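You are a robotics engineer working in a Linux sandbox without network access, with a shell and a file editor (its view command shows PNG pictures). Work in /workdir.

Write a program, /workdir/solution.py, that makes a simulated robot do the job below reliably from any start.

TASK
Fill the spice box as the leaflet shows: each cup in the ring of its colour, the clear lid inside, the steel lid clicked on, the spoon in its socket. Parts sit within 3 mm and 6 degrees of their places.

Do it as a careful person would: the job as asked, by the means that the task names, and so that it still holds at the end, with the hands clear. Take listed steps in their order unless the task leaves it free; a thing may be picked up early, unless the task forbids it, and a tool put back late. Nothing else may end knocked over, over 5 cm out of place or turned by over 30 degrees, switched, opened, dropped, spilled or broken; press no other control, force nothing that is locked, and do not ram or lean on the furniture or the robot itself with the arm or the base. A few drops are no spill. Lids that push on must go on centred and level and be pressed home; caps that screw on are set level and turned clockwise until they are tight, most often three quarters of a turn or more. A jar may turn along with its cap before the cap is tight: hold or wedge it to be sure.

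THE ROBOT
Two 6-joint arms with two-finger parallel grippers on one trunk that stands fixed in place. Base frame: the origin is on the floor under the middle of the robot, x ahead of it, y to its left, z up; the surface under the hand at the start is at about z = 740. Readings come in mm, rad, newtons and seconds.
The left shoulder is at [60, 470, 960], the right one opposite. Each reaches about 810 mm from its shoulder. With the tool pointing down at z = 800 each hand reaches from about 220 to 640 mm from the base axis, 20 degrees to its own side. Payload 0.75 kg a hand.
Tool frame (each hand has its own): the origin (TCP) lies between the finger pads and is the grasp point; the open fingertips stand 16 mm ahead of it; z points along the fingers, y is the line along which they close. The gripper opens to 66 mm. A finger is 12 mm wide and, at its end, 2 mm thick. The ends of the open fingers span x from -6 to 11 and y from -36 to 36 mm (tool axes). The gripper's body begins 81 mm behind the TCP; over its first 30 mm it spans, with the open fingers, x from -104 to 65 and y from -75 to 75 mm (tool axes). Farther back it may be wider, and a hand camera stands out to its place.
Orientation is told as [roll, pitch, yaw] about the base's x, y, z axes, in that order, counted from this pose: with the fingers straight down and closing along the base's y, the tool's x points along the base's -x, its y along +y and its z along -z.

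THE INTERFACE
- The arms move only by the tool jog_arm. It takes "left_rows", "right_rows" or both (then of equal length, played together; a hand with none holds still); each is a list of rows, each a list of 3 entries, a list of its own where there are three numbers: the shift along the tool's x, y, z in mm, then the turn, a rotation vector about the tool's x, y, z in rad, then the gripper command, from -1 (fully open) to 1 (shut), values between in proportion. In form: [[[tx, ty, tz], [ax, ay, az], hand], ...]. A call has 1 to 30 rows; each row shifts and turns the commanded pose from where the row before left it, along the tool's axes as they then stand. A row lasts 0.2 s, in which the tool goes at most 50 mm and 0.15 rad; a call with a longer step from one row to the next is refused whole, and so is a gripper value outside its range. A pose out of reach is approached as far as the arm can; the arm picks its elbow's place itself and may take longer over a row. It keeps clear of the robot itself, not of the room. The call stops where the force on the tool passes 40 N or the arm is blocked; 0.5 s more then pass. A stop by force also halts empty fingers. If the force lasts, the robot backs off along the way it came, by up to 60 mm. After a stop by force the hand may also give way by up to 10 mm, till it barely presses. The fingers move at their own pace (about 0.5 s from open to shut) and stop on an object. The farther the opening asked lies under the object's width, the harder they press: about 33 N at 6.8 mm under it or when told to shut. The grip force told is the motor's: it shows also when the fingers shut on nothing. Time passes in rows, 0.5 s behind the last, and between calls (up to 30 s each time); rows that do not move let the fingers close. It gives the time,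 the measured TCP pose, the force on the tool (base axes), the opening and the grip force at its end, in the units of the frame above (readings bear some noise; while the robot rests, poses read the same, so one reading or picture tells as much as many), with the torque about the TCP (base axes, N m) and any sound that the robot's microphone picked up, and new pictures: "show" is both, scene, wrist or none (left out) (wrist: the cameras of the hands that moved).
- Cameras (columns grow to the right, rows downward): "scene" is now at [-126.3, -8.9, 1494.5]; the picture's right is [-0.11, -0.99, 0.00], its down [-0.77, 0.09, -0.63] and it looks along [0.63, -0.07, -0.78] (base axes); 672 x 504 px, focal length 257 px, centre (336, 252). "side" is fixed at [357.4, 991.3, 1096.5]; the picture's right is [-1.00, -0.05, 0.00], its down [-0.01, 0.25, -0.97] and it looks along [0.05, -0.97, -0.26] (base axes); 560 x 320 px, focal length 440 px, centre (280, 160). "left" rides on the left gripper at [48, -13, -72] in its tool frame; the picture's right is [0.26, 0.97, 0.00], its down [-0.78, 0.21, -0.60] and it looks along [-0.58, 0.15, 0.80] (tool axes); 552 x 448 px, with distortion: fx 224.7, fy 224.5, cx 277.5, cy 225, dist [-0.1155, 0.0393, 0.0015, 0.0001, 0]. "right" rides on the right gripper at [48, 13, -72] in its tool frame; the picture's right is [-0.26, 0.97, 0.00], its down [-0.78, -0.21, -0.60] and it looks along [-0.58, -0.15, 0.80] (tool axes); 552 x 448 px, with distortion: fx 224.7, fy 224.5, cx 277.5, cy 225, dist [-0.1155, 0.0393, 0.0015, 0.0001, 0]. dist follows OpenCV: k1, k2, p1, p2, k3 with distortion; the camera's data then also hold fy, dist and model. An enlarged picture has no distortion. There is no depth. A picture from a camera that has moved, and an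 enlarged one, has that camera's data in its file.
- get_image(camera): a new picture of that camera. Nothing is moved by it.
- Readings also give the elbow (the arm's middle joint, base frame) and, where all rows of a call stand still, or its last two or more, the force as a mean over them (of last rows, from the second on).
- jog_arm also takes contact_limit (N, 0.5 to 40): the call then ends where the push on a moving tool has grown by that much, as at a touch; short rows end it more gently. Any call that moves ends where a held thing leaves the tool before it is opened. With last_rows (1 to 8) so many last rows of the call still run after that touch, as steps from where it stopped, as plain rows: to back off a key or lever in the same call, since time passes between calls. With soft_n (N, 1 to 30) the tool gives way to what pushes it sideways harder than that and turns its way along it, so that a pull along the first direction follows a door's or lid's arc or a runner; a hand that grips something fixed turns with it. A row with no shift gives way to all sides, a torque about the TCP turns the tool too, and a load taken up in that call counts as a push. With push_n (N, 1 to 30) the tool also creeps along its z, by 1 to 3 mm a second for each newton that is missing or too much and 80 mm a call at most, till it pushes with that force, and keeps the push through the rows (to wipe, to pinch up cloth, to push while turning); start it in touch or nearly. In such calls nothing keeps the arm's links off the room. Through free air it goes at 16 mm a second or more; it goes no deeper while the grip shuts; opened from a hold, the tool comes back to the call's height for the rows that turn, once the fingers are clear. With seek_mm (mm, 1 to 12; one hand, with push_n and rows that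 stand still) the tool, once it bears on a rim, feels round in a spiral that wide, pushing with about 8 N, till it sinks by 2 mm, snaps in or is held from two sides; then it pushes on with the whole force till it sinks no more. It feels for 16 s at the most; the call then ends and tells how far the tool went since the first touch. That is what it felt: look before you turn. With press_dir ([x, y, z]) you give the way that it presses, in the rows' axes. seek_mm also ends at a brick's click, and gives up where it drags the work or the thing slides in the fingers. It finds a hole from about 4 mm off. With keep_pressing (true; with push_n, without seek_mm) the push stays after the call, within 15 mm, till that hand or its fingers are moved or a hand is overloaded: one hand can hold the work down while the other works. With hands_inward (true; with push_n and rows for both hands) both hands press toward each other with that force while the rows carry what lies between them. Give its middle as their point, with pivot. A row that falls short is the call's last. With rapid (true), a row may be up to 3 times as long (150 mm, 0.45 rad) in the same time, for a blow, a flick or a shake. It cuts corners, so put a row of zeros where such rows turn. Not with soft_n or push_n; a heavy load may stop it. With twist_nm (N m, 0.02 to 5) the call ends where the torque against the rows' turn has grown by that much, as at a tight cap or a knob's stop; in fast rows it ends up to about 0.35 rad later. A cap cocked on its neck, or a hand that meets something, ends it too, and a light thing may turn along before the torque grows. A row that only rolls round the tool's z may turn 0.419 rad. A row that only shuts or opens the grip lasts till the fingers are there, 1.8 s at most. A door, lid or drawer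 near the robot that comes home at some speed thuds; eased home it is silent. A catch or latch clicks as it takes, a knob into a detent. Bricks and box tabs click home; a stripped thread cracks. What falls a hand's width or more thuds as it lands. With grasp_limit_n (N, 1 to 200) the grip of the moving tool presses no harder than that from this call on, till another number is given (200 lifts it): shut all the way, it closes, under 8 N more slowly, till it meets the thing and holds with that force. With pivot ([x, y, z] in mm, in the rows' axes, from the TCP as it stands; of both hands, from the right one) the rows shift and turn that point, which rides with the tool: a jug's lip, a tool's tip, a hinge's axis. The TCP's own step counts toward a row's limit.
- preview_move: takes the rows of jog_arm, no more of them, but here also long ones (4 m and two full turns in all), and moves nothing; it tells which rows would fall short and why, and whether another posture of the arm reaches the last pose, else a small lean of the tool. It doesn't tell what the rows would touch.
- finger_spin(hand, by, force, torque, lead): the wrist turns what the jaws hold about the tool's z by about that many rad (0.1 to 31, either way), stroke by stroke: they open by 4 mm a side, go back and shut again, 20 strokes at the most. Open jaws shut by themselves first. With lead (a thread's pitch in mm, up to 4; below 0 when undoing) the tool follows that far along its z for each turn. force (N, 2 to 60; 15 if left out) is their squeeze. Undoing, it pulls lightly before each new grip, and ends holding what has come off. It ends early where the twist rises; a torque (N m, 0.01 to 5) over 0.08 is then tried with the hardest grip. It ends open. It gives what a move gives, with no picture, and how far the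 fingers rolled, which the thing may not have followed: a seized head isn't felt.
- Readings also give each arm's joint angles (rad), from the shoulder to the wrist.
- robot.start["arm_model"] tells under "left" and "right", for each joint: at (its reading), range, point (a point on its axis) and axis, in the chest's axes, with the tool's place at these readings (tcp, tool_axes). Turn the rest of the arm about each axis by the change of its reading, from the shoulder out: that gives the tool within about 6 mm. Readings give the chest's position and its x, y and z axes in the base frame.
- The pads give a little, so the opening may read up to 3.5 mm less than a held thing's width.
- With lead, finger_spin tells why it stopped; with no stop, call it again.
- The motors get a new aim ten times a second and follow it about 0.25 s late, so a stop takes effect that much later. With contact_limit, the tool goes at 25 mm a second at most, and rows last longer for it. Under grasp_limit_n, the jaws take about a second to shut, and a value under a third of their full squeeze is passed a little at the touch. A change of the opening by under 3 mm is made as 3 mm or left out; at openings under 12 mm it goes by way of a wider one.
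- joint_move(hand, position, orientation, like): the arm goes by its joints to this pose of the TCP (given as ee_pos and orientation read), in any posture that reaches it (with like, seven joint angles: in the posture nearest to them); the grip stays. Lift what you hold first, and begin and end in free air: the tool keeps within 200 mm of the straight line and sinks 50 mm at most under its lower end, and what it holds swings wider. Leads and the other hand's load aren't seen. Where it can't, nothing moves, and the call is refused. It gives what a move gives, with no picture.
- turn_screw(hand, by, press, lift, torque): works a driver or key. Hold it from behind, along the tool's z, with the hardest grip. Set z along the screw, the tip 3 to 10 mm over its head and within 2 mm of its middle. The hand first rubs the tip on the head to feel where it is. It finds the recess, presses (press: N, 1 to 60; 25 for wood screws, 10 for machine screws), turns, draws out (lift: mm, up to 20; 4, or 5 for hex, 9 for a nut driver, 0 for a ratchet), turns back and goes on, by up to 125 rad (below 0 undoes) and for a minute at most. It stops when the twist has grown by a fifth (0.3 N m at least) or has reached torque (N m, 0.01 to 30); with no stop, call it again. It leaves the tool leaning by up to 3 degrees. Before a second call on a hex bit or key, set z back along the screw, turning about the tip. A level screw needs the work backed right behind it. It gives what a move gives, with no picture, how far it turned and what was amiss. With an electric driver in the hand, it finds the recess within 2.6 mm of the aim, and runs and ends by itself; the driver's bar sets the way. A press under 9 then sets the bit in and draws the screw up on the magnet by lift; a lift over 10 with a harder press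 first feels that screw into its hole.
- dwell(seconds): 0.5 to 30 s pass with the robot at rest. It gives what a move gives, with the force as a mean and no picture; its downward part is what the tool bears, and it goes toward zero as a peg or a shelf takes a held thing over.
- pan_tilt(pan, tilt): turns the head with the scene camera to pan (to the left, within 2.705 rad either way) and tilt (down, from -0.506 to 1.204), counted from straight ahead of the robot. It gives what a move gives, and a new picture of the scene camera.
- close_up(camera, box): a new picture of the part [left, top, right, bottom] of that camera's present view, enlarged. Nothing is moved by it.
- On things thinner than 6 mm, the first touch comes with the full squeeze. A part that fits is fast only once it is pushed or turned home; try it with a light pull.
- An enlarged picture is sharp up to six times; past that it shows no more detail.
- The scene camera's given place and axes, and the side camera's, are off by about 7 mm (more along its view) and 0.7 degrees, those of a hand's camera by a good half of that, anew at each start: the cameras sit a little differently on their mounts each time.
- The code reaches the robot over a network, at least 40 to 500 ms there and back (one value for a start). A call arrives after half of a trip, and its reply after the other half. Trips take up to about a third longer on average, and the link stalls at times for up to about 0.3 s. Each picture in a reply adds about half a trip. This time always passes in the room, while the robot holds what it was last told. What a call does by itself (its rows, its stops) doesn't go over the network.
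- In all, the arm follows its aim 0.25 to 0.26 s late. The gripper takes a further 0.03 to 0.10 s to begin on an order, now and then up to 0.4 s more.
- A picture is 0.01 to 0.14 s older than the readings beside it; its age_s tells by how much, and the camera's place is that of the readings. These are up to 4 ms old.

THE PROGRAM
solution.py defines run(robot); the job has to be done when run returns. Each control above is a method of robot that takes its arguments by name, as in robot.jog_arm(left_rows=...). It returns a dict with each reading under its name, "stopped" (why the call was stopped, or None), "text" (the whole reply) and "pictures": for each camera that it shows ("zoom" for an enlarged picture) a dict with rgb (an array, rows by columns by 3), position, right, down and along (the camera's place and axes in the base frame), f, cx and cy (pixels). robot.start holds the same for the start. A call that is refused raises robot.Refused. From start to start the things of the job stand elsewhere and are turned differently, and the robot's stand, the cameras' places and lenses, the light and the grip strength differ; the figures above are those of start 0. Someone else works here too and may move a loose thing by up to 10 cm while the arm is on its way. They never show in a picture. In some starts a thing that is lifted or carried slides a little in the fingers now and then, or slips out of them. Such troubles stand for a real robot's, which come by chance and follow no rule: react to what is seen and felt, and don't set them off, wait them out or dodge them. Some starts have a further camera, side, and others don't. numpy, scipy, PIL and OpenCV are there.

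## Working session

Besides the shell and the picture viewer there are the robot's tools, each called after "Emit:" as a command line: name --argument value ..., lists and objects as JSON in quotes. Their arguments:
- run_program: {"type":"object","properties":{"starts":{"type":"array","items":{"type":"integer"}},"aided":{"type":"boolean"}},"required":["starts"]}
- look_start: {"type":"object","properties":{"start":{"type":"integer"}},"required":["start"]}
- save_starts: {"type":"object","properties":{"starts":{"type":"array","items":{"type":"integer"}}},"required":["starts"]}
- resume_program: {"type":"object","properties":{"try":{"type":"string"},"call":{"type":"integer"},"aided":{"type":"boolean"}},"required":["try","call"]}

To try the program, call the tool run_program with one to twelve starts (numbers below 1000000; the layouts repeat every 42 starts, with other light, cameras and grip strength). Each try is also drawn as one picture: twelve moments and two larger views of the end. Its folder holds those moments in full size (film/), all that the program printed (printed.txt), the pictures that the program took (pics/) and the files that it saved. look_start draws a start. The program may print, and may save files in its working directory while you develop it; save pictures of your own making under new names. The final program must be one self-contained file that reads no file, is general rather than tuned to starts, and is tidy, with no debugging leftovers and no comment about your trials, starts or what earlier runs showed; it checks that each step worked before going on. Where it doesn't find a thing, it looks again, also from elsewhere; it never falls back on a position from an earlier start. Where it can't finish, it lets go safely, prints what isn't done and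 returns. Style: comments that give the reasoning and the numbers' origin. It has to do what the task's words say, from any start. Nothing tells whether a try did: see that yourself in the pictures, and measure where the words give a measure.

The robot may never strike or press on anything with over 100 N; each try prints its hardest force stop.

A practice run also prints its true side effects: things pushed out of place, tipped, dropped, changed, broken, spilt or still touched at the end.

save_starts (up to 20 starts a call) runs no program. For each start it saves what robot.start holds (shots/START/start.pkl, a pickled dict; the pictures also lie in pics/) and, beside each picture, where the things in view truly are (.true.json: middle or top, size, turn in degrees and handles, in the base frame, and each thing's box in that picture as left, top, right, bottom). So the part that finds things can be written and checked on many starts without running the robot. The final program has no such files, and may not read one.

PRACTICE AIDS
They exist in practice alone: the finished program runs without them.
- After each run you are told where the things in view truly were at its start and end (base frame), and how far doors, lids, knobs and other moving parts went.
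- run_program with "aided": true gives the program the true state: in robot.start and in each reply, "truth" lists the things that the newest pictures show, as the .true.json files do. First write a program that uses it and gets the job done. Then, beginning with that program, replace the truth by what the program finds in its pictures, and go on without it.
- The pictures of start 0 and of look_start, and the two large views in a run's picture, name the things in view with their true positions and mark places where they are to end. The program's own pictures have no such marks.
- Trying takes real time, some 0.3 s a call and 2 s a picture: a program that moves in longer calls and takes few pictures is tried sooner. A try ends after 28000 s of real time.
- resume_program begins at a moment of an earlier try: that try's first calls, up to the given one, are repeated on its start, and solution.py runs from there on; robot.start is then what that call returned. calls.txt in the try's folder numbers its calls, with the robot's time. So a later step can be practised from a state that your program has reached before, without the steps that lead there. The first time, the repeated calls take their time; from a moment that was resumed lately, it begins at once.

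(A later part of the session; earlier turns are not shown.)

```bash
cd /workdir; sed -n 1,420p solution.py
```

```text
"""Fill the spice box as its leaflet shows.

The leaflet's order: the holder into the box with its notch on the key; salt; fennel and mustard; chilli
and turmeric; rock salt and cumin, each in the ring of its colour; the clear lid; the steel lid, pressed
until it snaps; and last the spoon, handle down, in the socket on the box's side.

The parts have 1 to 2 mm of play, while the arms' readings are several millimetres and degrees off. So
nothing is placed by the readings alone:
- Every thing is a simple shape whose edges are fitted to pictures (Shape, View, fit).
- One filter keeps the poses of the things, each held part's seat in the fingers, and the errors of
  arms and cameras, and every fit improves all of them (Belief, World).
- Before each action the head checks that the loose things are where they were, and searches anew for
  any that were moved or have fallen (Survey).
- The arms are steered by where the hands truly are (Arm), along ways and with grasps that are chosen
  for reach and clearance (Planner). The box is slid to where both hands reach into it, and back.
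- Each part is looked at before it is taken, in the fingers, over its place and after it is let go (Job).
"""
import contextlib
import copy
from collections import Counter, namedtuple

import cv2
import numpy as np
from scipy.spatial import ConvexHull
from scipy.spatial.transform import Rotation

# Lengths are in mm and angles in rad. A pose is a 4 x 4 matrix; a small change of a pose is six
# numbers in the pose's own axes, a shift and then a rotation vector.
DEG = np.pi / 180
UP = np.array([0.0, 0.0, 1.0])
RNG = np.random.default_rng(0)
inv, norm = np.linalg.inv, np.linalg.norm


class Trouble(Exception):
    """A step did not work out; the text says what was seen or felt."""


# ---------------------------------------------------------------------------------- geometry

def rot_x(a):
    return np.array([[1, 0, 0], [0, np.cos(a), -np.sin(a)], [0, np.sin(a), np.cos(a)]])


def rot_y(a):
    return np.array([[np.cos(a), 0, np.sin(a)], [0, 1, 0], [-np.sin(a), 0, np.cos(a)]])


def rot_z(a):
    return np.array([[np.cos(a), -np.sin(a), 0], [np.sin(a), np.cos(a), 0], [0, 0, 1]])


def turn(vector):
    return Rotation.from_rotvec(vector).as_matrix()


def turn_of(R):
    return cv2.Rodrigues(np.ascontiguousarray(R[:3, :3]))[0].ravel()


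def pose(p=(0, 0, 0), R=None):
    T = np.eye(4)
    T[:3, 3] = p
    if R is not None:
        T[:3, :3] = R
    return T


def nudged(T, d):
    return T @ pose(d[:3], turn(d[3:]))


def between(A, B):
    """The change that nudges A into B."""
    D = inv(A) @ B
    return np.r_[D[:3, 3], turn_of(D)]


def shifted(T, v):
    return pose(T[:3, 3] + v, T[:3, :3])


def apply(T, points):
    return np.asarray(points, float) @ T[:3, :3].T + T[:3, 3]


def unit(v):
    return v / (norm(v, axis=-1, keepdims=True) + 1e-12)


def heading(a):
    return np.stack([np.cos(a), np.sin(a), np.zeros_like(a)], -1)


def wrap(a):
    return (a + np.pi) % (2 * np.pi) - np.pi


def yaw_of(T):
    return np.arctan2(T[1, 0] - T[0, 1], T[0, 0] + T[1, 1])


def tilt_of(T):
    return np.arccos(np.clip(T[2, 2], -1, 1))


def upright(p, yaw=0.0):
    return pose(p, rot_z(yaw))


# -------------------------------------------------------------------------------- kinematics

# From the arm model in robot.start, which is the same for both arms: waist, shoulder, elbow,
# forearm roll, wrist pitch, hand roll. The upper arm is cranked by 60 mm over its 300 mm.
SHOULDER = {"left": np.array([60.0, 470.0, 960.0]), "right": np.array([60.0, -470.0, 960.0])}
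UPPER_ARM, FOREARM, HAND, CRANK = np.hypot(300, 60), 300.0, 199.7, np.arctan2(60, 300)
FLANGE = np.array([[0, 0, 1.0], [0, 1, 0], [-1, 0, 0]])
DOWN = np.diag([-1.0, 1.0, -1.0])
STRETCH = 598.0      # farthest use of the 606 mm from shoulder to wrist; the elbow needs some bend
WRIST_BEND = 2.16    # and of the 2.199 rad by which the wrist can pitch
# N m for each radian that a joint lies off its command, from the force readings while pressing.
STIFFNESS = np.array([43, 265, 227, 78, 37, 10.4])
DRIFT = 0.0005       # change of a joint's offset over a move of 300 mm


def forward(side, q):
    a, b = q[1] + CRANK, q[1] + q[2] - np.pi / 2
    wrist = rot_z(q[0]) @ [UPPER_ARM * np.sin(a) + FOREARM * np.cos(b), 0,
                           UPPER_ARM * np.cos(a) - FOREARM * np.sin(b)]
    R = rot_z(q[0]) @ rot_y(b) @ rot_x(q[3]) @ rot_y(q[4]) @ rot_x(q[5]) @ FLANGE
    return pose(SHOULDER[side] + wrist + HAND * R[:, 2], R)


def wrist_of(side, T):
    return T[:3, 3] - HAND * T[:3, 2] - SHOULDER[side]


def joints(side, T):
    """Joint angles with the elbow up; a pose out of reach gives the stretched arm."""
    w = wrist_of(side, T)
    r, d = np.hypot(w[0], w[1]), min(norm(w), UPPER_ARM + FOREARM - 0.01)
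    waist = np.arctan2(w[1], w[0])
    a = np.arctan2(r, w[2]) - np.arccos((UPPER_ARM ** 2 + d * d - FOREARM ** 2) / (2 * UPPER_ARM * d))
    b = np.arctan2(UPPER_ARM * np.cos(a) - w[2], r - UPPER_ARM * np.sin(a))
    M = (rot_z(waist) @ rot_y(b)).T @ T[:3, :3] @ FLANGE.T
    return np.array([waist, a - CRANK, b + np.pi / 2 - a + CRANK, np.arctan2(M[1, 0], -M[2, 0]),
                     np.arccos(np.clip(M[0, 0], -1, 1)), np.arctan2(M[0, 1], M[0, 2])])


def tool_axes(yaw, lean=0.0):
    """Fingers down, turned by yaw; a positive lean swings their tips away from the camera."""
    return rot_z(yaw) @ rot_y(-lean) @ DOWN


def read_pose(reply, side):
    R = Rotation.from_euler("xyz", reply[side + "_orientation"]).as_matrix() @ DOWN
    return pose(reply[side + "_ee_pos"], R)


# ------------------------------------------------------------------------------------ shapes

class Shape:
    """What a thing shows to a camera, in its own axes (z up, origin under its middle).

    rims (x, y, z, r) and lines (from, to) are edges. walls (x, y, r, z0, z1) are tubes, which give
    an outline and hide what is behind them. Plates (x, y, z, r) and blocks (corner points) only hide, and
    domes (centre, r, x0), the parts of balls past x0, only give an outline. tints (points, colour) are
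    patches of known colour. `faint` is for a thing that can be seen through.
    """

    def __init__(self, rims=(), lines=(), walls=(), plates=(), blocks=(), domes=(), tints=(), faint=False):
        self.domes, self.faint = list(domes), faint
        self.rims, self.lines, self.walls, self.plates = list(rims), list(lines), list(walls), list(plates)
        self.blocks = [ConvexHull(b).equations for b in blocks]
        self.spots = np.reshape([p for points, _ in tints for p in points], (-1, 3))
        self.colours = np.array([colour for points, colour in tints for _ in points])

    def edges(self, eye, step):
        """Points about `step` apart on the edges as seen from `eye`, and the edges' directions."""
        points, along, lines = [], [], list(self.lines)
        for x, y, z, r in self.rims:
            a = np.linspace(0, 2 * np.pi, int(np.clip(2 * np.pi * r / step, 12, 240)), endpoint=False)
            points.append([x, y, z] + r * heading(a))
            along.append(heading(a + np.pi / 2))
        for x, y, r, z0, z1 in self.walls:
            away = np.hypot(eye[0] - x, eye[1] - y)
            for hand in (-1, 1) if away > 1.15 * r else ():
                foot = [x, y, 0] + r * heading(np.arctan2(eye[1] - y, eye[0] - x) + hand * np.arccos(r / away))
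                lines.append((foot + z0 * UP, foot + z1 * UP))
        for centre, r, x0 in self.domes:
            axes = np.linalg.svd([eye - centre])[2][[1, 2, 0]]
            a = np.arange(0, 2 * np.pi, step / r)
            ring = centre + r * heading(a) @ axes + (eye - centre) * (r / norm(eye - centre)) ** 2
            points.append(ring[ring[:, 0] > x0])
            along.append((heading(a + np.pi / 2) @ axes)[ring[:, 0] > x0])
        for a, b in np.array(lines, float):
            n = int(np.clip(norm(b - a) / step, 2, 80))
            points.append(a + (np.arange(n)[:, None] + 0.5) / n * (b - a))
            along.append(np.tile(unit(b - a), (n, 1)))
        return np.vstack(points), np.vstack(along)

    def hides(self, points, eye):
        """Which points are out of the eye's sight behind this shape."""
        ray, hidden = unit(eye - points), np.zeros(len(points), bool)
        for x, y, r, z0, z1 in self.walls:
            # The tube is taken 0.2 mm slimmer so that it does not hide its own outline.
            rel, a = points[:, :2] - [x, y], (ray[:, :2] ** 2).sum(1) + 1e-12
            b = (rel * ray[:, :2]).sum(1) / a
            root = b * b - ((rel ** 2).sum(1) - (r - 0.2) ** 2) / a
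            for hand in (-1, 1):
                s = hand * np.sqrt(np.abs(root)) - b
                z = points[:, 2] + s * ray[:, 2]
                hidden |= (root > 0) & (s > 1) & (z > z0) & (z < z1)
        for x, y, z, r in self.plates:
            s = (z - points[:, 2]) / (ray[:, 2] + 1e-12)
            hidden |= (s > 0.3) & (norm(points[:, :2] + s[:, None] * ray[:, :2] - [x, y], axis=1) < r)
        for faces in self.blocks:
            closing = ray @ faces[:, :3].T + 1e-12
            s = -(points @ faces[:, :3].T + faces[:, 3]) / closing
            enter = np.where(closing < 0, s, 0.5).max(1, initial=0.5)
            leave = np.where(closing > 0, s, np.inf).min(1)
            hidden |= enter < np.minimum(leave, norm(eye - points, axis=1))
        return hidden


def brick(xs, ys, zs):
    return [(x, y, z) for x in xs for y in ys for z in zs]


def loop(corners):
    return list(zip(corners, corners[1:] + corners[:1]))


def around(centre, r, n=6):
    return np.asarray(centre, float) + r * heading(np.arange(n) * 2 * np.pi / n)


# The sizes below were measured by fitting these very shapes to enlarged pictures from several sides.
# A colour is the logarithm of red, green and blue over those of the table top in the same picture
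# of the head camera, which takes out brightness and colour cast.
TABLE = 740.0          # height of the table top, as given
BOARD_TOP = 9.0        # the two boards on which the parts are laid out
BOARD_HALF = np.array([165.0, 155.0])

# The box: its x axis points at the blue key, and the spoon's socket stands off its -y side.
BOX_OUT, BOX_IN, BOX_TOP, BOX_FLOOR = 87.0, 84.9, 56.0, 4.4
SOCKET_Y, SOCKET_TOP = -106.4, 40.6
SOCKET = pose((0, SOCKET_Y, 10))      # the spoon's pose in it
BOX = Shape(
    rims=[(0, 0, BOX_TOP, BOX_OUT), (0, 0, BOX_TOP, BOX_IN), (0, 0, BOX_FLOOR, BOX_IN), (0, 0, 0, BOX_OUT),
          (0, SOCKET_Y, SOCKET_TOP, 6.45), (0, SOCKET_Y, SOCKET_TOP, 4.3), (0, SOCKET_Y, 5.8, 6.45)],
    lines=loop([(78, -5, BOX_FLOOR), (78, -5, 39.8), (78, 0, 48.5), (78, 5, 39.8), (78, 5, BOX_FLOOR)]),
    walls=[(0, 0, BOX_OUT, 0, BOX_TOP), (0, SOCKET_Y, 6.45, 5.8, SOCKET_TOP)],
    plates=[(0, 0, BOX_FLOOR - 0.1, BOX_OUT)],
    tints=[([(78, 0, z) for z in (28, 33, 38)], (-1.89, -1.56, -0.94))])

# The holder: its x axis points at the notch. The rings are listed in the leaflet's order of filling.
HOLDER_TOP, RING_PITCH = 20.0, 56.0
RINGS = {"salt": np.zeros(3)}
RINGS.update((name, RING_PITCH * heading(a * DEG)) for name, a in (
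    ("fennel", 30), ("mustard", -30), ("chilli", 90), ("turmeric", -90), ("rock salt", -150), ("cumin", 150)))
RING_COLOURS = {"salt": (0.17, 0.20, 0.27), "fennel": (-0.36, -0.19, -0.53), "mustard": (-1.08, -1.07, -0.98),
                "chilli": (-0.22, -0.84, -0.81), "turmeric": (0.05, -0.13, -0.66),
                "rock salt": (0.07, -0.12, -0.01), "cumin": (-0.59, -0.75, -0.81)}
HOLDER = Shape(
    lines=loop([(82.3, 6.5, HOLDER_TOP), (75, 6.5, HOLDER_TOP), (75, -6.5, HOLDER_TOP), (82.3, -6.5, HOLDER_TOP)])[:3],
    rims=[(0, 0, HOLDER_TOP, 82.7)] + [(x, y, HOLDER_TOP, r) for x, y, _ in RINGS.values() for r in (21.6, 26)],
    plates=[(0, 0, HOLDER_TOP - 0.1, 83)],
    tints=[(around(RINGS[name] + HOLDER_TOP * UP, 23.8), colour) for name, colour in RING_COLOURS.items()])

# A cup: rim, surface of the spice, and both edges of the chamfer round its foot.
CUP_RADIUS, CUP_FOOT, CUP_TOP, SPICE_TOP = 21.0, 17.5, 43.0, 34.3
SPICE_COLOURS = {"salt": (0.03, 0.06, 0.12), "fennel": (-0.55, -0.36, -0.84), "mustard": (-1.03, -1.08, -1.01),
                 "chilli": (-0.07, -0.99, -1.06), "turmeric": (0.02, -0.25, -1.34),
                 "rock salt": (-0.01, -0.28, -0.18), "cumin": (-0.63, -0.85, -1.0)}


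def cup_shape(colour):
    return Shape(rims=[(0, 0, CUP_TOP, 20.3), (0, 0, SPICE_TOP, 19.5), (0, 0, 3.8, CUP_RADIUS), (0, 0, 0, CUP_FOOT)],
                 walls=[(0, 0, CUP_RADIUS, 3.8, CUP_TOP - 1)],
                 plates=[(0, 0, SPICE_TOP - 0.1, CUP_RADIUS), (0, 0, 3.8, CUP_RADIUS - 0.5)],
                 tints=[(around(SPICE_TOP * UP, r), colour) for r in (6, 13)])


# Of the clear lid only the knob hides anything. The steel lid is a drum on a wider skirt.
CLEAR_LID = Shape(rims=[(0, 0, 1.6, 83), (0, 0, 6.5, 10), (0, 0, 18.7, 10), (0, 0, 21, 8)],
                  walls=[(0, 0, 10, 6.5, 18.7)], plates=[(0, 0, 18.7, 10)],
                  tints=[(around(21 * UP, 4), (0.24, 0.26, 0.31))], faint=True)
STEEL_LID = Shape(
    rims=[(0, 0, 3, 91), (0, 0, 11.2, 91), (0, 0, 11.2, 81), (0, 0, 26.5, 81),
          (0, 0, 33, 12.8), (0, 0, 47.1, 12.8), (0, 0, 49, 10.9)],
    walls=[(0, 0, 91, 3, 11.2), (0, 0, 81, 11.2, 26.5), (0, 0, 12.8, 33, 47.1)],
    plates=[(0, 0, 11.1, 91), (0, 0, 26.5, 81), (0, 0, 47.1, 12.8)],
    tints=[(around(49 * UP, 6), (-1.28, -1.29, -1.25))])

# The spoon stands on the tip of its handle, with the hollow of its bowl toward -x, in a wooden block.
BOWL = [(-2.7, 12 * np.cos(a), 71 + 12 * np.sin(a)) for a in np.arange(20) * np.pi / 10]
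SPOON = Shape(lines=loop(BOWL), rims=[(0, 0, 1.5, 2.6)], walls=[(0, 0, 3, 2, 58)],
              domes=[(np.array([-13.3, 0, 71]), 16, -2.7)],
              blocks=[[(x, y * s, 71 + (z - 71) * s) for x, s in ((-2.3, 0.9), (0.8, 0.55), (2.2, 0))
                       for _, y, z in BOWL]])
BLOCK = Shape(lines=loop([(-15, -15, 22), (15, -15, 22), (15, 15, 22), (-15, 15, 22)])
              + loop([(-15, -15, 0), (15, -15, 0), (15, 15, 0), (-15, 15, 0)])
              + [((x, y, 0), (x, y, 22)) for x in (-15, 15) for y in (-15, 15)],
              rims=[(0, 0, 22, 4)], blocks=[brick((-14.8, 14.8), (-14.8, 14.8), (0, 21.9))],
              tints=[(brick((-10, 10), (-10, 10), (22,)), (-0.49, -0.75, -0.9))])


def board_outline(beyond, z):
    """The straight parts of a board's four sides, moved outward by `beyond`; its corners are rounded."""
    x, y = BOARD_HALF
    return np.array([[(s * (x + beyond), t * (y - 14), z) for t in (-1, 1)] for s in (-1, 1)]
                    + [[(t * (x - 14), s * (y + beyond), z) for t in (-1, 1)] for s in (-1, 1)])


# A board is told from the table's own edge by being blue just inside its outline and bare just outside.
BOARD = Shape(lines=[*board_outline(0, BOARD_TOP), *board_outline(0, 0)],
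              blocks=[np.vstack([*board_outline(-0.2, 0), *board_outline(-0.2, BOARD_TOP - 0.1)])],
              tints=[(np.linspace(*board_outline(beyond, z).swapaxes(0, 1), 6).reshape(-1, 3), colour)
                     for beyond, z, colour in ((-9, BOARD_TOP, (-0.92, -0.68, -0.46)), (16, 0, (0, 0, 0)))])


def finger_section(opening, z, hand, margin=0.0):
    """Corners of a finger's cross-section at tool height z: it widens from a 9 x 2 mm tip at z = 16."""
    d = 17 - z
    front, back = 7.4 + 0.205 * d + margin, -1.7 - 0.351 * d - margin
    inner, outer = opening / 2 - 0.15 + 0.095 * d - margin, opening / 2 + 1.64 + 0.428 * d + margin
    return [(x, hand * y, z + margin) for x, y in ((front, inner), (front, outer), (back, outer), (back, inner))]


def fingers(opening):
    """The fingers' outline as a hand's camera sees it, and what they and their knuckles hide."""
    lines, blocks = [], []
    for hand in (-1, 1):
        tip, root = finger_section(opening, 16.1, hand), finger_section(opening, -14, hand)
        lines += [(tip[1], root[1]), (tip[0], tip[3]), (tip[3], root[3])]
        blocks.append(finger_section(opening, 16.1, hand, 1.0) + finger_section(opening, -45, hand, 1.0))
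        blocks.append(brick((-26, 32), (hand * (opening / 2 + 3), hand * (opening / 2 + 32)), (-82, -36)))
    return Shape(lines=lines), Shape(blocks=blocks)


# ---------------------------------------------------------------- fitting a shape to a picture

# A fitted pose in the camera's axes; the information and the pull (information times offset) that the
# picture alone gives about it; and the share of the shape's edge points that lie on edges of the picture.
Sighting = namedtuple("Sighting", "pose info pull share")


class View:
    """A picture with its lens. Camera axes: x right, y down, z along the view."""

    def __init__(self, picture, arm=None):
        self.arm = arm      # the arm that carries the camera; None for the head
        u, _, vt = np.linalg.svd(np.array([picture["right"], picture["down"], picture["along"]]).T)
        self.told = pose(picture["position"], u @ vt)
        self.focal = np.array([picture["f"], picture.get("fy", picture["f"])])
        self.centre = np.array([picture["cx"], picture["cy"]]) - 0.5
        self.lens = picture.get("dist")
        self.rgb = picture["rgb"].astype(np.float32) / 255
        self.size = np.array(self.rgb.shape[1::-1])
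        # The square root evens out the grain and lets edges in the shade count as much as lit ones.
        self.image = cv2.GaussianBlur(np.sqrt(self.rgb + 0.01), (0, 0), 0.7)
        self.field, self.grain = edge_field(self.image)

    def softened(self):
        """The picture with most of its grain blurred away, so that faint edges stand out."""
        soft = copy.copy(self)
        soft.image, soft.grain = cv2.GaussianBlur(self.image, (0, 0), 1.1), 0.35 * self.grain
        return soft

    def pixels(self, X):
        """Where points, given in the camera's axes, lie in the picture."""
        x, y = (np.clip(X[..., k] / np.maximum(X[..., 2], 1), -3, 3) for k in (0, 1))
        if self.lens is not None:
            k1, k2, p1, p2, k3 = self.lens
            r = x * x + y * y
            g = 1 + r * (k1 + r * (k2 + r * k3))
            x, y = x * g + 2 * p1 * x * y + p2 * (r + 2 * x * x), y * g + p1 * (r + 2 * y * y) + 2 * p2 * x * y
        return np.stack([x, y], -1) * self.focal + self.centre

    def inside(self, uv, margin=3):
        return ((uv > margin) & (uv < self.size - 1 - margin)).all(-1)

    def linearised(self, C, points, along):
        """For a thing at C: its edge points' pixels, their normals, and pixels per change of C."""
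        X = apply(C, points)
        uv = self.pixels(X)
        tangent = unit(self.pixels(X + 0.05 * along @ C[:3, :3].T) - uv)
        normal = tangent[:, ::-1] * [1, -1]
        slope = np.stack([((self.pixels(X + 0.01 * C[:3, k]) - uv) * normal).sum(1) for k in range(3)], 1) / 0.01
        return uv, normal, np.c_[slope, np.cross(points, slope)]

    def peaks(self, uv, normal, reach):
        """The four strongest edges across each point: their offsets in pixels and weights (0 to 1)."""
        t = np.arange(-reach - 1, reach + 1.01, 0.5)
        across = uv[:, None] + t[:, None] * normal[:, None]
        tangent = normal[:, None, ::-1] * [1, -1]
        profile = np.mean([sample(self.image, across + k * tangent) for k in (-1.5, 0, 1.5)], 0)
        g = norm(profile[:, 2:] - profile[:, :-2], axis=2)
        a, b, c = g[:, :-2], g[:, 1:-1], g[:, 2:]
        where = t[2:-2] + 0.25 * (a - c) / np.minimum(a - 2 * b + c, -1e-9)
        strength = np.where((b >= a) & (b > c), b, 0)
        best = np.argsort(-strength, 1)[:, :4]
        strength = np.take_along_axis(strength, best, 1)
        return np.take_along_axis(where, best, 1), strength ** 2 / (strength ** 2 + self.grain ** 2)


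def sample(image, uv):
    return cv2.remap(image, uv.astype(np.float32), None, cv2.INTER_LINEAR, borderMode=cv2.BORDER_REPLICATE)


def edge_field(image):
    """Edge directions as double-angle vectors, so that polarity drops out and speckle averages away.

    Their length saturates at edges well above the grain, which is returned too.
    """
    gx, gy = (cv2.Sobel(image, cv2.CV_32F, k, 1 - k, scale=1 / 8) for k in (1, 0))
    xx, xy, yy = (gx * gx).sum(2), (gx * gy).sum(2), (gy * gy).sum(2)
    grain = max(0.009, 2.0 * float(np.sqrt(np.median(xx + yy))))
    return np.dstack([xx - yy, 2 * xy]) / (xx + yy + 4 * grain ** 2)[..., None], grain
```

```bash
cd /workdir/dev; cat src/70_plan.py
```

```text
# ---------------------------------------------------------------------------------- planning

# The fingers toe in, so they bear near their tips; this is the middle of that patch in the tool's axes.
PINCH = np.array([2.5, 0.0, 11.0])
YAWS = np.arange(0, 360, 15) * DEG
# Leaning the hand is what lets it reach past 590 mm; beyond some 45 degrees its body meets the table.
LEANS = np.array([0, 8, 14, 19, 25, 31, 37, 44, -10, -20, -30, -37, -44]) * DEG


def pinching(point, yaw, lean, deeper=0.0):
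    R = tool_axes(yaw, lean)
    return pose(point - R @ (PINCH - deeper * UP), R)


def above(T, height):
    """Back from a grasp: upward, but square to the line along which the fingers close."""
    return shifted(T, height * unit(UP - T[2, 1] * T[:3, 1]))


def hand_points(opening):
    """Points on the fingers, and on the rest of the hand: knuckles, rail, camera and bracket."""
    tips = [p for hand in (-1, 1) for z in (16, 10, 4, -4, -12, -22, -32) for p in finger_section(opening, z, hand)]
    out = opening / 2 + 28
    body = (brick((-25, 3, 31), (-out, -opening / 2, opening / 2, out), (-42,))
            + brick((-25, 0, 25), np.linspace(-75, 75, 9), (-81,))
            + brick((45, 62), np.linspace(-32, 32, 5), (-62,)) + brick((72,), np.linspace(-32, 32, 5), (-80,))
            + brick((-106, -80, -55), np.linspace(-30, 30, 4), (-98,)))
    return np.array(tips), np.array(body)


# The robot will not bring these balls (x, y, z, r in the tool's axes) onto its own platform, whose front
# edge lies at this x and z. Both were fitted to where preview_move lets a hand go, to within 6 mm.
HAND_BALLS = np.array([(x, hand * y, z, r) for hand in (-1, 1) for x, y, z, r in (
    (1, 24, -4, 32), (-4, 42, -57, 44), (14, 32, -93, 43), (46, 0, -85, 24), (-97, 20, -110, 22))], float)
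PLATFORM = np.array([168.0, 831.0])


def off_platform(side, q):
    centres = apply(forward(side, q), HAND_BALLS[:, :3])[:, ::2]
    return (norm(np.maximum(centres - PLATFORM, 0), axis=1) - HAND_BALLS[:, 3]).min()


# How a kind of thing is taken: poses of the hand in its axes, what the shut fingers read, how wide they
# open for it, how far above the grasp the hand has to be for the fingertips to clear it, how much
# room it needs below it on the way in case it slides in the fingers, and how far it can turn in them.
Handling = namedtuple("Handling", "grasps width opening clear droop twist", defaults=[0.0])
# Which hand takes a thing how, with the fingers how wide, and the poses at which it may leave it.
Plan = namedtuple("Plan", "price arm grasp opening goals")
# Which hand slides the box, with the fingers how wide, where it begins and ends, and how far it goes
# before it meets the box; that is 0 if it pinches the wall.
Slide = namedtuple("Slide", "price arm opening first last gap")


def round_grasps(height):
    return [pinching(height * UP, yaw, lean) for yaw in YAWS for lean in LEANS]


# A cup is held 11 mm under its rim, so that the fingertips stay above the holder's plate. One that
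# has fallen over has its -x side up, and can also be taken from there.
CUP_HOLD = Handling(round_grasps(32) + [pinching(26 * UP, flip, lean * DEG * np.cos(flip), 4)
                                        for flip in (0, np.pi) for lean in range(52, 125, 8)], 40.5, 56, 26, 14)
# The holder is held by the web between its middle ring and an outer one, the tips well under the plate.
# Being held off its middle, it can droop by 20 degrees, which is 38 mm at its far edge.
HOLDER_HOLD = Handling([pinching(centre / 2 + 10.5 * UP, np.arctan2(centre[1], centre[0]) + flip, lean)
                        for centre in list(RINGS.values())[1:] for flip in (-np.pi / 2, np.pi / 2) for lean in LEANS],
                       12.6, 30, 22, 45, 0.04)
CLEAR_LID_HOLD = Handling(round_grasps(12.5), 18.9, 40, 22, 24)
STEEL_LID_HOLD = Handling(round_grasps(41), 24.9, 46, 22, 24)
# The spoon is held across the faces of its bowl, which fixes the way that the bowl looks. A lying one
# is held by its handle, with the lowest corner of the fingertips on what it lies on.
SPOON_HOLD = Handling([pinching(70 * UP, flip, lean) for flip in (-np.pi / 2, np.pi / 2) for lean in LEANS],
                      4.5, 26, 26, 14, 0.008)
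HANDLE_GRASPS = [pinching(height * UP, flip, side * lean * DEG, (lean - 110) / 14) for height in (48, 36)
                 for flip in (0, np.pi) for side in (-1, 1) for lean in (50, 56, 62, 68, 76, 90)]
# Among the cups there is room for the fingers to open by 3.5 mm a side.
LOOSE = 7.0
PUSH_OPENING, PULL_OPENING = 50.0, 18.0


class Planner:
    """Chooses hand, grasp and way by reach, joint limits and clearance."""

    def __init__(self, world):
        self.world = world
        self.hold = {cup: CUP_HOLD for cup in world.cups}
        self.hold.update({world.holder: HOLDER_HOLD, world.clear_lid: CLEAR_LID_HOLD,
                          world.steel_lid: STEEL_LID_HOLD, world.spoon: SPOON_HOLD})
        self.failed = []      # the things and grasps with which there has been trouble

    def solids(self, things, poses=None):
        """Upright tubes (x, y, radius, top, bore) that cover some things; only the box has a bore."""
        rows = [np.zeros(5)]
        for thing, T in zip(things, poses or map(self.world.at, things)):
            lean = np.sin(tilt_of(T))
            for x, y, r, height in thing.solids:
                middle = apply(T, (x, y, height / 2))
                top = middle[2] + abs(T[2, 2]) * height / 2 + r * lean
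                rows.append([middle[0], middle[1], r + lean * min(height / 2, 9), top, BOX_IN if r == BOX_OUT else -r])
        return np.array(rows)

    def clearance(self, points, solids):
        x, y, r, top, bore = solids.T
        away = np.hypot(points[:, :1] - x, points[:, 1:2] - y)
        beside, over = np.maximum(away - r, bore - away), points[:, 2:] - top
        return np.where((beside > 0) & (over > 0), np.hypot(beside, over), np.maximum(beside, over)).min()

    def reach_cost(self, arm, T, give=0.0):
        """The price of working at T and 45 mm above it; infinite if the arm cannot.

        Things turn out to lie and to sit in the fingers a little otherwise than planned. So a plan keeps
        a margin from every limit, and `give` (0 to 1) is how much of it may be used up on the way.
        """
        stretch = max(norm(wrist_of(arm.name, shifted(T, z * UP))) for z in (0, 45))
        if stretch > STRETCH - 7 + 6 * give:
            return np.inf
        q = arm.reading_for(T)
        # Short of the limits in the arm model; the wrist must not be straight either.
        past = [q[1] - 1.18, q[2] - 2.85, abs(q[3]) - 1.4, 0.4 - q[4], q[4] - 2.1, abs(q[5]) - 2.85]
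        if (past > give * np.array([0.03, 0.1, 0.2, 0.1, 0.05, 0.1])).any():
            return np.inf
        if T[0, 3] < 400 and off_platform(arm.name, q) < 18 - 10 * give:
            return np.inf
        return (max(stretch - 520, 0) / 30) ** 2 + (q[5] / 2) ** 2 + (np.arccos(-T[2, 2]) / (18 * DEG)) ** 2

    def judge(self, arm, thing, opening, skip=(), give=0.0):
        """A function that prices the hand's pose T with the thing at a given place."""
        tips, body = hand_points(opening)
        solids, prices = self.solids(self.world.others(thing, *skip)), {}
        leaflet = self.world.back_edge() + 55

        def price(T, place):
            key = np.round(T * 20).astype(int).tobytes()
            if key not in prices:
                prices[key] = self.reach_cost(arm, T, give)
                if prices[key] < np.inf:
                    fine, coarse = apply(T, tips), apply(T, body)
                    # The fingertips may touch what the thing rests on.
                    floor = apply(place, thing.middle)[2] - thing.middle_height(place)
                    beside = np.r_[solids[:1], solids[solids[:, 3] > floor + 6]]
                    room = min(self.clearance(fine, beside), fine[:, 2].min() - floor + 4,
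                               self.clearance(coarse, np.r_[solids, self.solids([thing], [place])]) - 5 + 3 * give,
                               coarse[:, 2].min() - TABLE - 18,
                               leaflet - max(fine[:, 0].max(), coarse[:, 0].max()))
                    prices[key] += 25 / room if room > 1 else np.inf
            return prices[key]

        return price

    def placing(self, arm, thing, grasps, goals, give=0.0):
        """For each grasp, the price and the pose of the goal that suits it best."""
        price = self.judge(arm, thing, self.hold[thing].width + LOOSE, give=give)
        # What is let go higher than at the first goal has to sink or rock into place, which costs extra.
        extra = [0.65 * (goal[2, 3] - goals[0][2, 3]) for goal in goals]
        return [min(((price(goal @ G, goal) + more, goal) for goal, more in zip(goals, extra)), key=lambda o: o[0])
                for G in grasps]

    def carry(self, thing, start, goals, arm=None):
        """The best Plan for bringing a thing from `start` to one of the goals, or None.

        With an arm given, that hand is over the thing already and should not swing round for a small gain.
        Grasps within 35 degrees of one that has brought trouble cost more, so that others get a try.
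        """
        hold, give = self.hold[thing], 0.4 * bool(arm)
        failed = [G[:3, :3] for other, G in self.failed if other is thing]
        grasps = HANDLE_GRASPS if thing is self.world.spoon and tilt_of(start) > 0.5 else hold.grasps
        for opening in (hold.opening, hold.width + LOOSE):
            plans = []
            for hand in [arm] if arm else self.world.arms.values():
                price = self.judge(hand, thing, opening, give=give)
                taking = [(cost, G) for G in grasps if (cost := price(start @ G, start)) < np.inf]
                leaving = self.placing(hand, thing, [G for _, G in taking], goals, give)
                for (cost, G), (more, _) in zip(taking, leaving):
                    if more < np.inf:
                        cost += 1.5 * norm(between(hand.here, start @ G)[3:]) if arm else 0
                        cost += sum(5 * max(1 - norm(turn_of(R.T @ G[:3, :3])) / 0.6, 0) for R in failed)
                        plans.append(Plan(cost + more, hand, G, opening, goals))
            if plans:
                return min(plans, key=lambda plan: plan.price)
        return None

    def free_spots(self, thing, keep_clear=()):
        """Level places for a thing, 40 mm apart; first those that have room round them and are near it."""
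        world, r = self.world, thing.radius
        solids = self.solids(world.others(thing))
        solids[:, 3:] = [9999, -999]
        right, left = (world.at(board)[1, 3] for board in world.boards)
        spots = []
        for x in np.arange(world.table_edge + r + 30, world.back_edge() - r, 15):
            for y in np.arange(right - BOARD_HALF[1], left + BOARD_HALF[1], 15):
                p = np.array([x, y, TABLE])
                depth = world.inside_boards(p)
                room = min([self.clearance(p[None], solids)] + [norm(p[:2] - c[:2]) - far for c, far in keep_clear]) - r
                if room > 12 and (depth > max(thing.base, min(r, 40)) + 8 or depth < -r - 12):
                    p[2] += BOARD_TOP * (depth > 0)
                    spots.append((400 / min(room, 60) + norm(p - world.at(thing)[:3, 3]) / 60, p))
        apart = []
        for _, p in sorted(spots, key=lambda spot: spot[0]):
            if all(norm(p - other) > 40 for other in apart):
                apart.append(p)
        return apart

    def standing(self, thing, p):
        """The poses in which a thing may be let go so as to stand at p, in groups that come to the same."""
        if thing.turns:
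            return [[upright(p, yaw)] for yaw in YAWS[::2]]
        poses = [upright(p, yaw) for yaw in YAWS]
        if thing in self.world.cups and tilt_of(self.world.at(thing)) > 30 * DEG:
            # A cup tips over only past 40 degrees, so from 20 it rocks upright. That spares the hand some lean.
            edge = np.array([CUP_FOOT, 0, 0])
            poses += [T @ pose(edge, rot_y(20 * DEG)) @ pose(-edge) for T in poses]
        return [poses]

    def lying(self, thing, p):
        """The same for lying; a cup has its -x side up, the spoon whichever side it has up now."""
        over = thing is self.world.spoon and self.world.at(thing)[2, 0] > 0
        turns = [rot_z(yaw) @ rot_y(np.pi / 2) @ rot_z(np.pi * over) for yaw in YAWS[::2]]
        return [[pose(p + thing.middle_height(R) * UP - R @ thing.middle, R)] for R in turns]

    def by_way_of(self, thing, goals, keep_clear=(), most=np.inf):
        """A Plan to set a thing down at a free spot from which it goes on for `most` or less, or None.

        What has fallen and cannot be stood up from where it is gets laid down in a better direction first.
        """
        start, spots = self.world.at(thing), self.free_spots(thing, keep_clear)[:30]
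        for ways in [self.standing] * (thing is not self.world.spoon) + [self.lying] * bool(tilt_of(start) > 0.5):
            best = None
            for rank, p in enumerate(spots):
                if best and rank > best.price / 3:
                    break
                onward = self.standing(thing, p)[0] if ways == self.lying and thing in self.world.cups else goals
                for there in ways(thing, p):
                    first = self.carry(thing, start, there)
                    second = first and self.carry(thing, there[0], onward)
                    if second and second.price < most:
                        price = first.price + second.price + rank
                        best = best if best and best.price < price else first._replace(price=price)
            if best:
                return best
        return None

    def way(self, arm, goal):
        """Poses up, across and down to a goal, no higher than it takes to clear all that stands there."""
        start, points = arm.here, np.vstack(hand_points(arm.opening))
        if norm((goal - start)[:2, 3]) < 15 and norm(between(start, goal)[3:]) < 0.15:
            return [goal]
        if arm.held:
            outline = [around(z * UP, arm.held.radius, 16) for z in (0, arm.held.solids[0][3])]
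            points = np.vstack([points, apply(self.world.belief.value[arm.held.name], np.vstack(outline))])
        solids = self.solids(self.world.others(arm.held))
        room = self.hold[arm.held].droop if arm.held else 14
        for z in max(start[2, 3], goal[2, 3]) + np.arange(0, 200, 10):
            a, b = (shifted(T, (z - T[2, 3]) * UP) for T in (start, goal))
            across = arm.path(a, b, 15)
            if min(off_platform(arm.name, arm.reading_for(T)) for T in across) < 12:
                continue
            swept = np.vstack([apply(T, points) for T in across])
            # A cup or the box may have been moved into the way unseen, so stay above those everywhere.
            if swept[:, 2].min() > TABLE + BOX_TOP + room - 3 and self.clearance(swept, solids) > room - 3:
                break
        return [a, b, goal]

    # Sliding the box.

    def beyond_reach(self, p):
        """How much too far out a place is for the box.

        Within these distances of the shoulders a lean of 25 degrees takes the right hand to the farthest
        ring and the left hand to the middle.
        """
        return max(norm((p - SHOULDER["right"])[:2]) - 605, norm((p - SHOULDER["left"])[:2]) - 640, 0)

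    def workplace(self):
        """The nearest place for the box that both arms reach, on the bare table between the boards.

        A hand needs 110 mm between the box and the robot's platform to push it back.
        """
        world, here = self.world, self.world.at(self.world.box)
        outline = np.r_[around((0, 0, 0), BOX_OUT + 8, 24), around(SOCKET_Y * here[:3, 1], 15, 8)]
        nearest = max(world.table_edge + 10, PLATFORM[0] + 110) + BOX_OUT
        places = [np.array([x, y, TABLE]) for x in nearest + np.arange(0, 240, 5) for y in np.arange(-100, 150, 4)]
        places = [p for p in places if world.inside_boards(p + outline).max() < 0]
        return min(places, key=lambda p: 10 * self.beyond_reach(p) + norm(p - here[:3, 3]), default=here[:3, 3])

    def pulls(self, arm, shift, give):
        """Slides by the leading part of the wall, pinched so that the box cannot tip over its front edge."""
        box, here = self.world.box, self.world.at(self.world.box)
        price = self.judge(arm, box, PULL_OPENING, give=give)
        for off in np.arange(-30, 31, 10) * DEG:
            a = np.arctan2(shift[1], shift[0]) + off
            if abs(wrap(a - yaw_of(here) + np.pi / 4)) < 65 * DEG:      # key and socket are in the way there
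                continue
            for depth in (14, 7):
                point = here[:3, 3] + (BOX_IN + 1) * heading(a) + (BOX_TOP - depth) * UP
                for first in (pinching(point, a + flip, lean) for flip in (-np.pi / 2, np.pi / 2) for lean in LEANS):
                    last = shifted(first, shift)
                    cost = price(first, here) + self.reach_cost(arm, last, give) + 40 / depth + 30 * off ** 2
                    yield Slide(cost, arm, PULL_OPENING, first, last, 0)

    def pushes(self, arm, shift, give):
        """Slides from behind, by two open fingers side by side, which keep the round box between them."""
        world, box, here = self.world, self.world.box, self.world.at(self.world.box)
        way, tips, gap = unit(shift), hand_points(PUSH_OPENING)[0], 14
        load = [thing for thing in world.others() if box in world.chain(thing)]
        solids, price = self.solids(load), self.judge(arm, box, PUSH_OPENING, load, give)
        for flip in (0, np.pi):
            for lean in LEANS:
                T = pinching(here[:3, 3] - 150 * way + 31 * UP, np.arctan2(way[1], way[0]) + flip, lean)
                free = next((s for s in range(150) if self.clearance(apply(T, tips) + s * way, solids) < 0), 0)
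                first, last = shifted(T, (free - gap) * way), shifted(T, free * way + shift)
                if free > gap:
                    cost = price(first, here) + self.reach_cost(arm, last, give) + 6
                    yield Slide(cost, arm, PUSH_OPENING, first, last, gap)

    def slide(self, target, only=None):
        """The best Slide of the box to a target, or None."""
        shift = (target - self.world.at(self.world.box)[:3, 3]) * [1, 1, 0]
        for give in (0, 1):
            options = [slide for arm in ([only] if only else self.world.arms.values())
                       for slide in (*self.pulls(arm, shift, give), *self.pushes(arm, shift, give))
                       if slide.price < np.inf]
            if options:
                return min(options, key=lambda slide: slide.price + 2 * (not slide.arm.calibrated))
        return None
```

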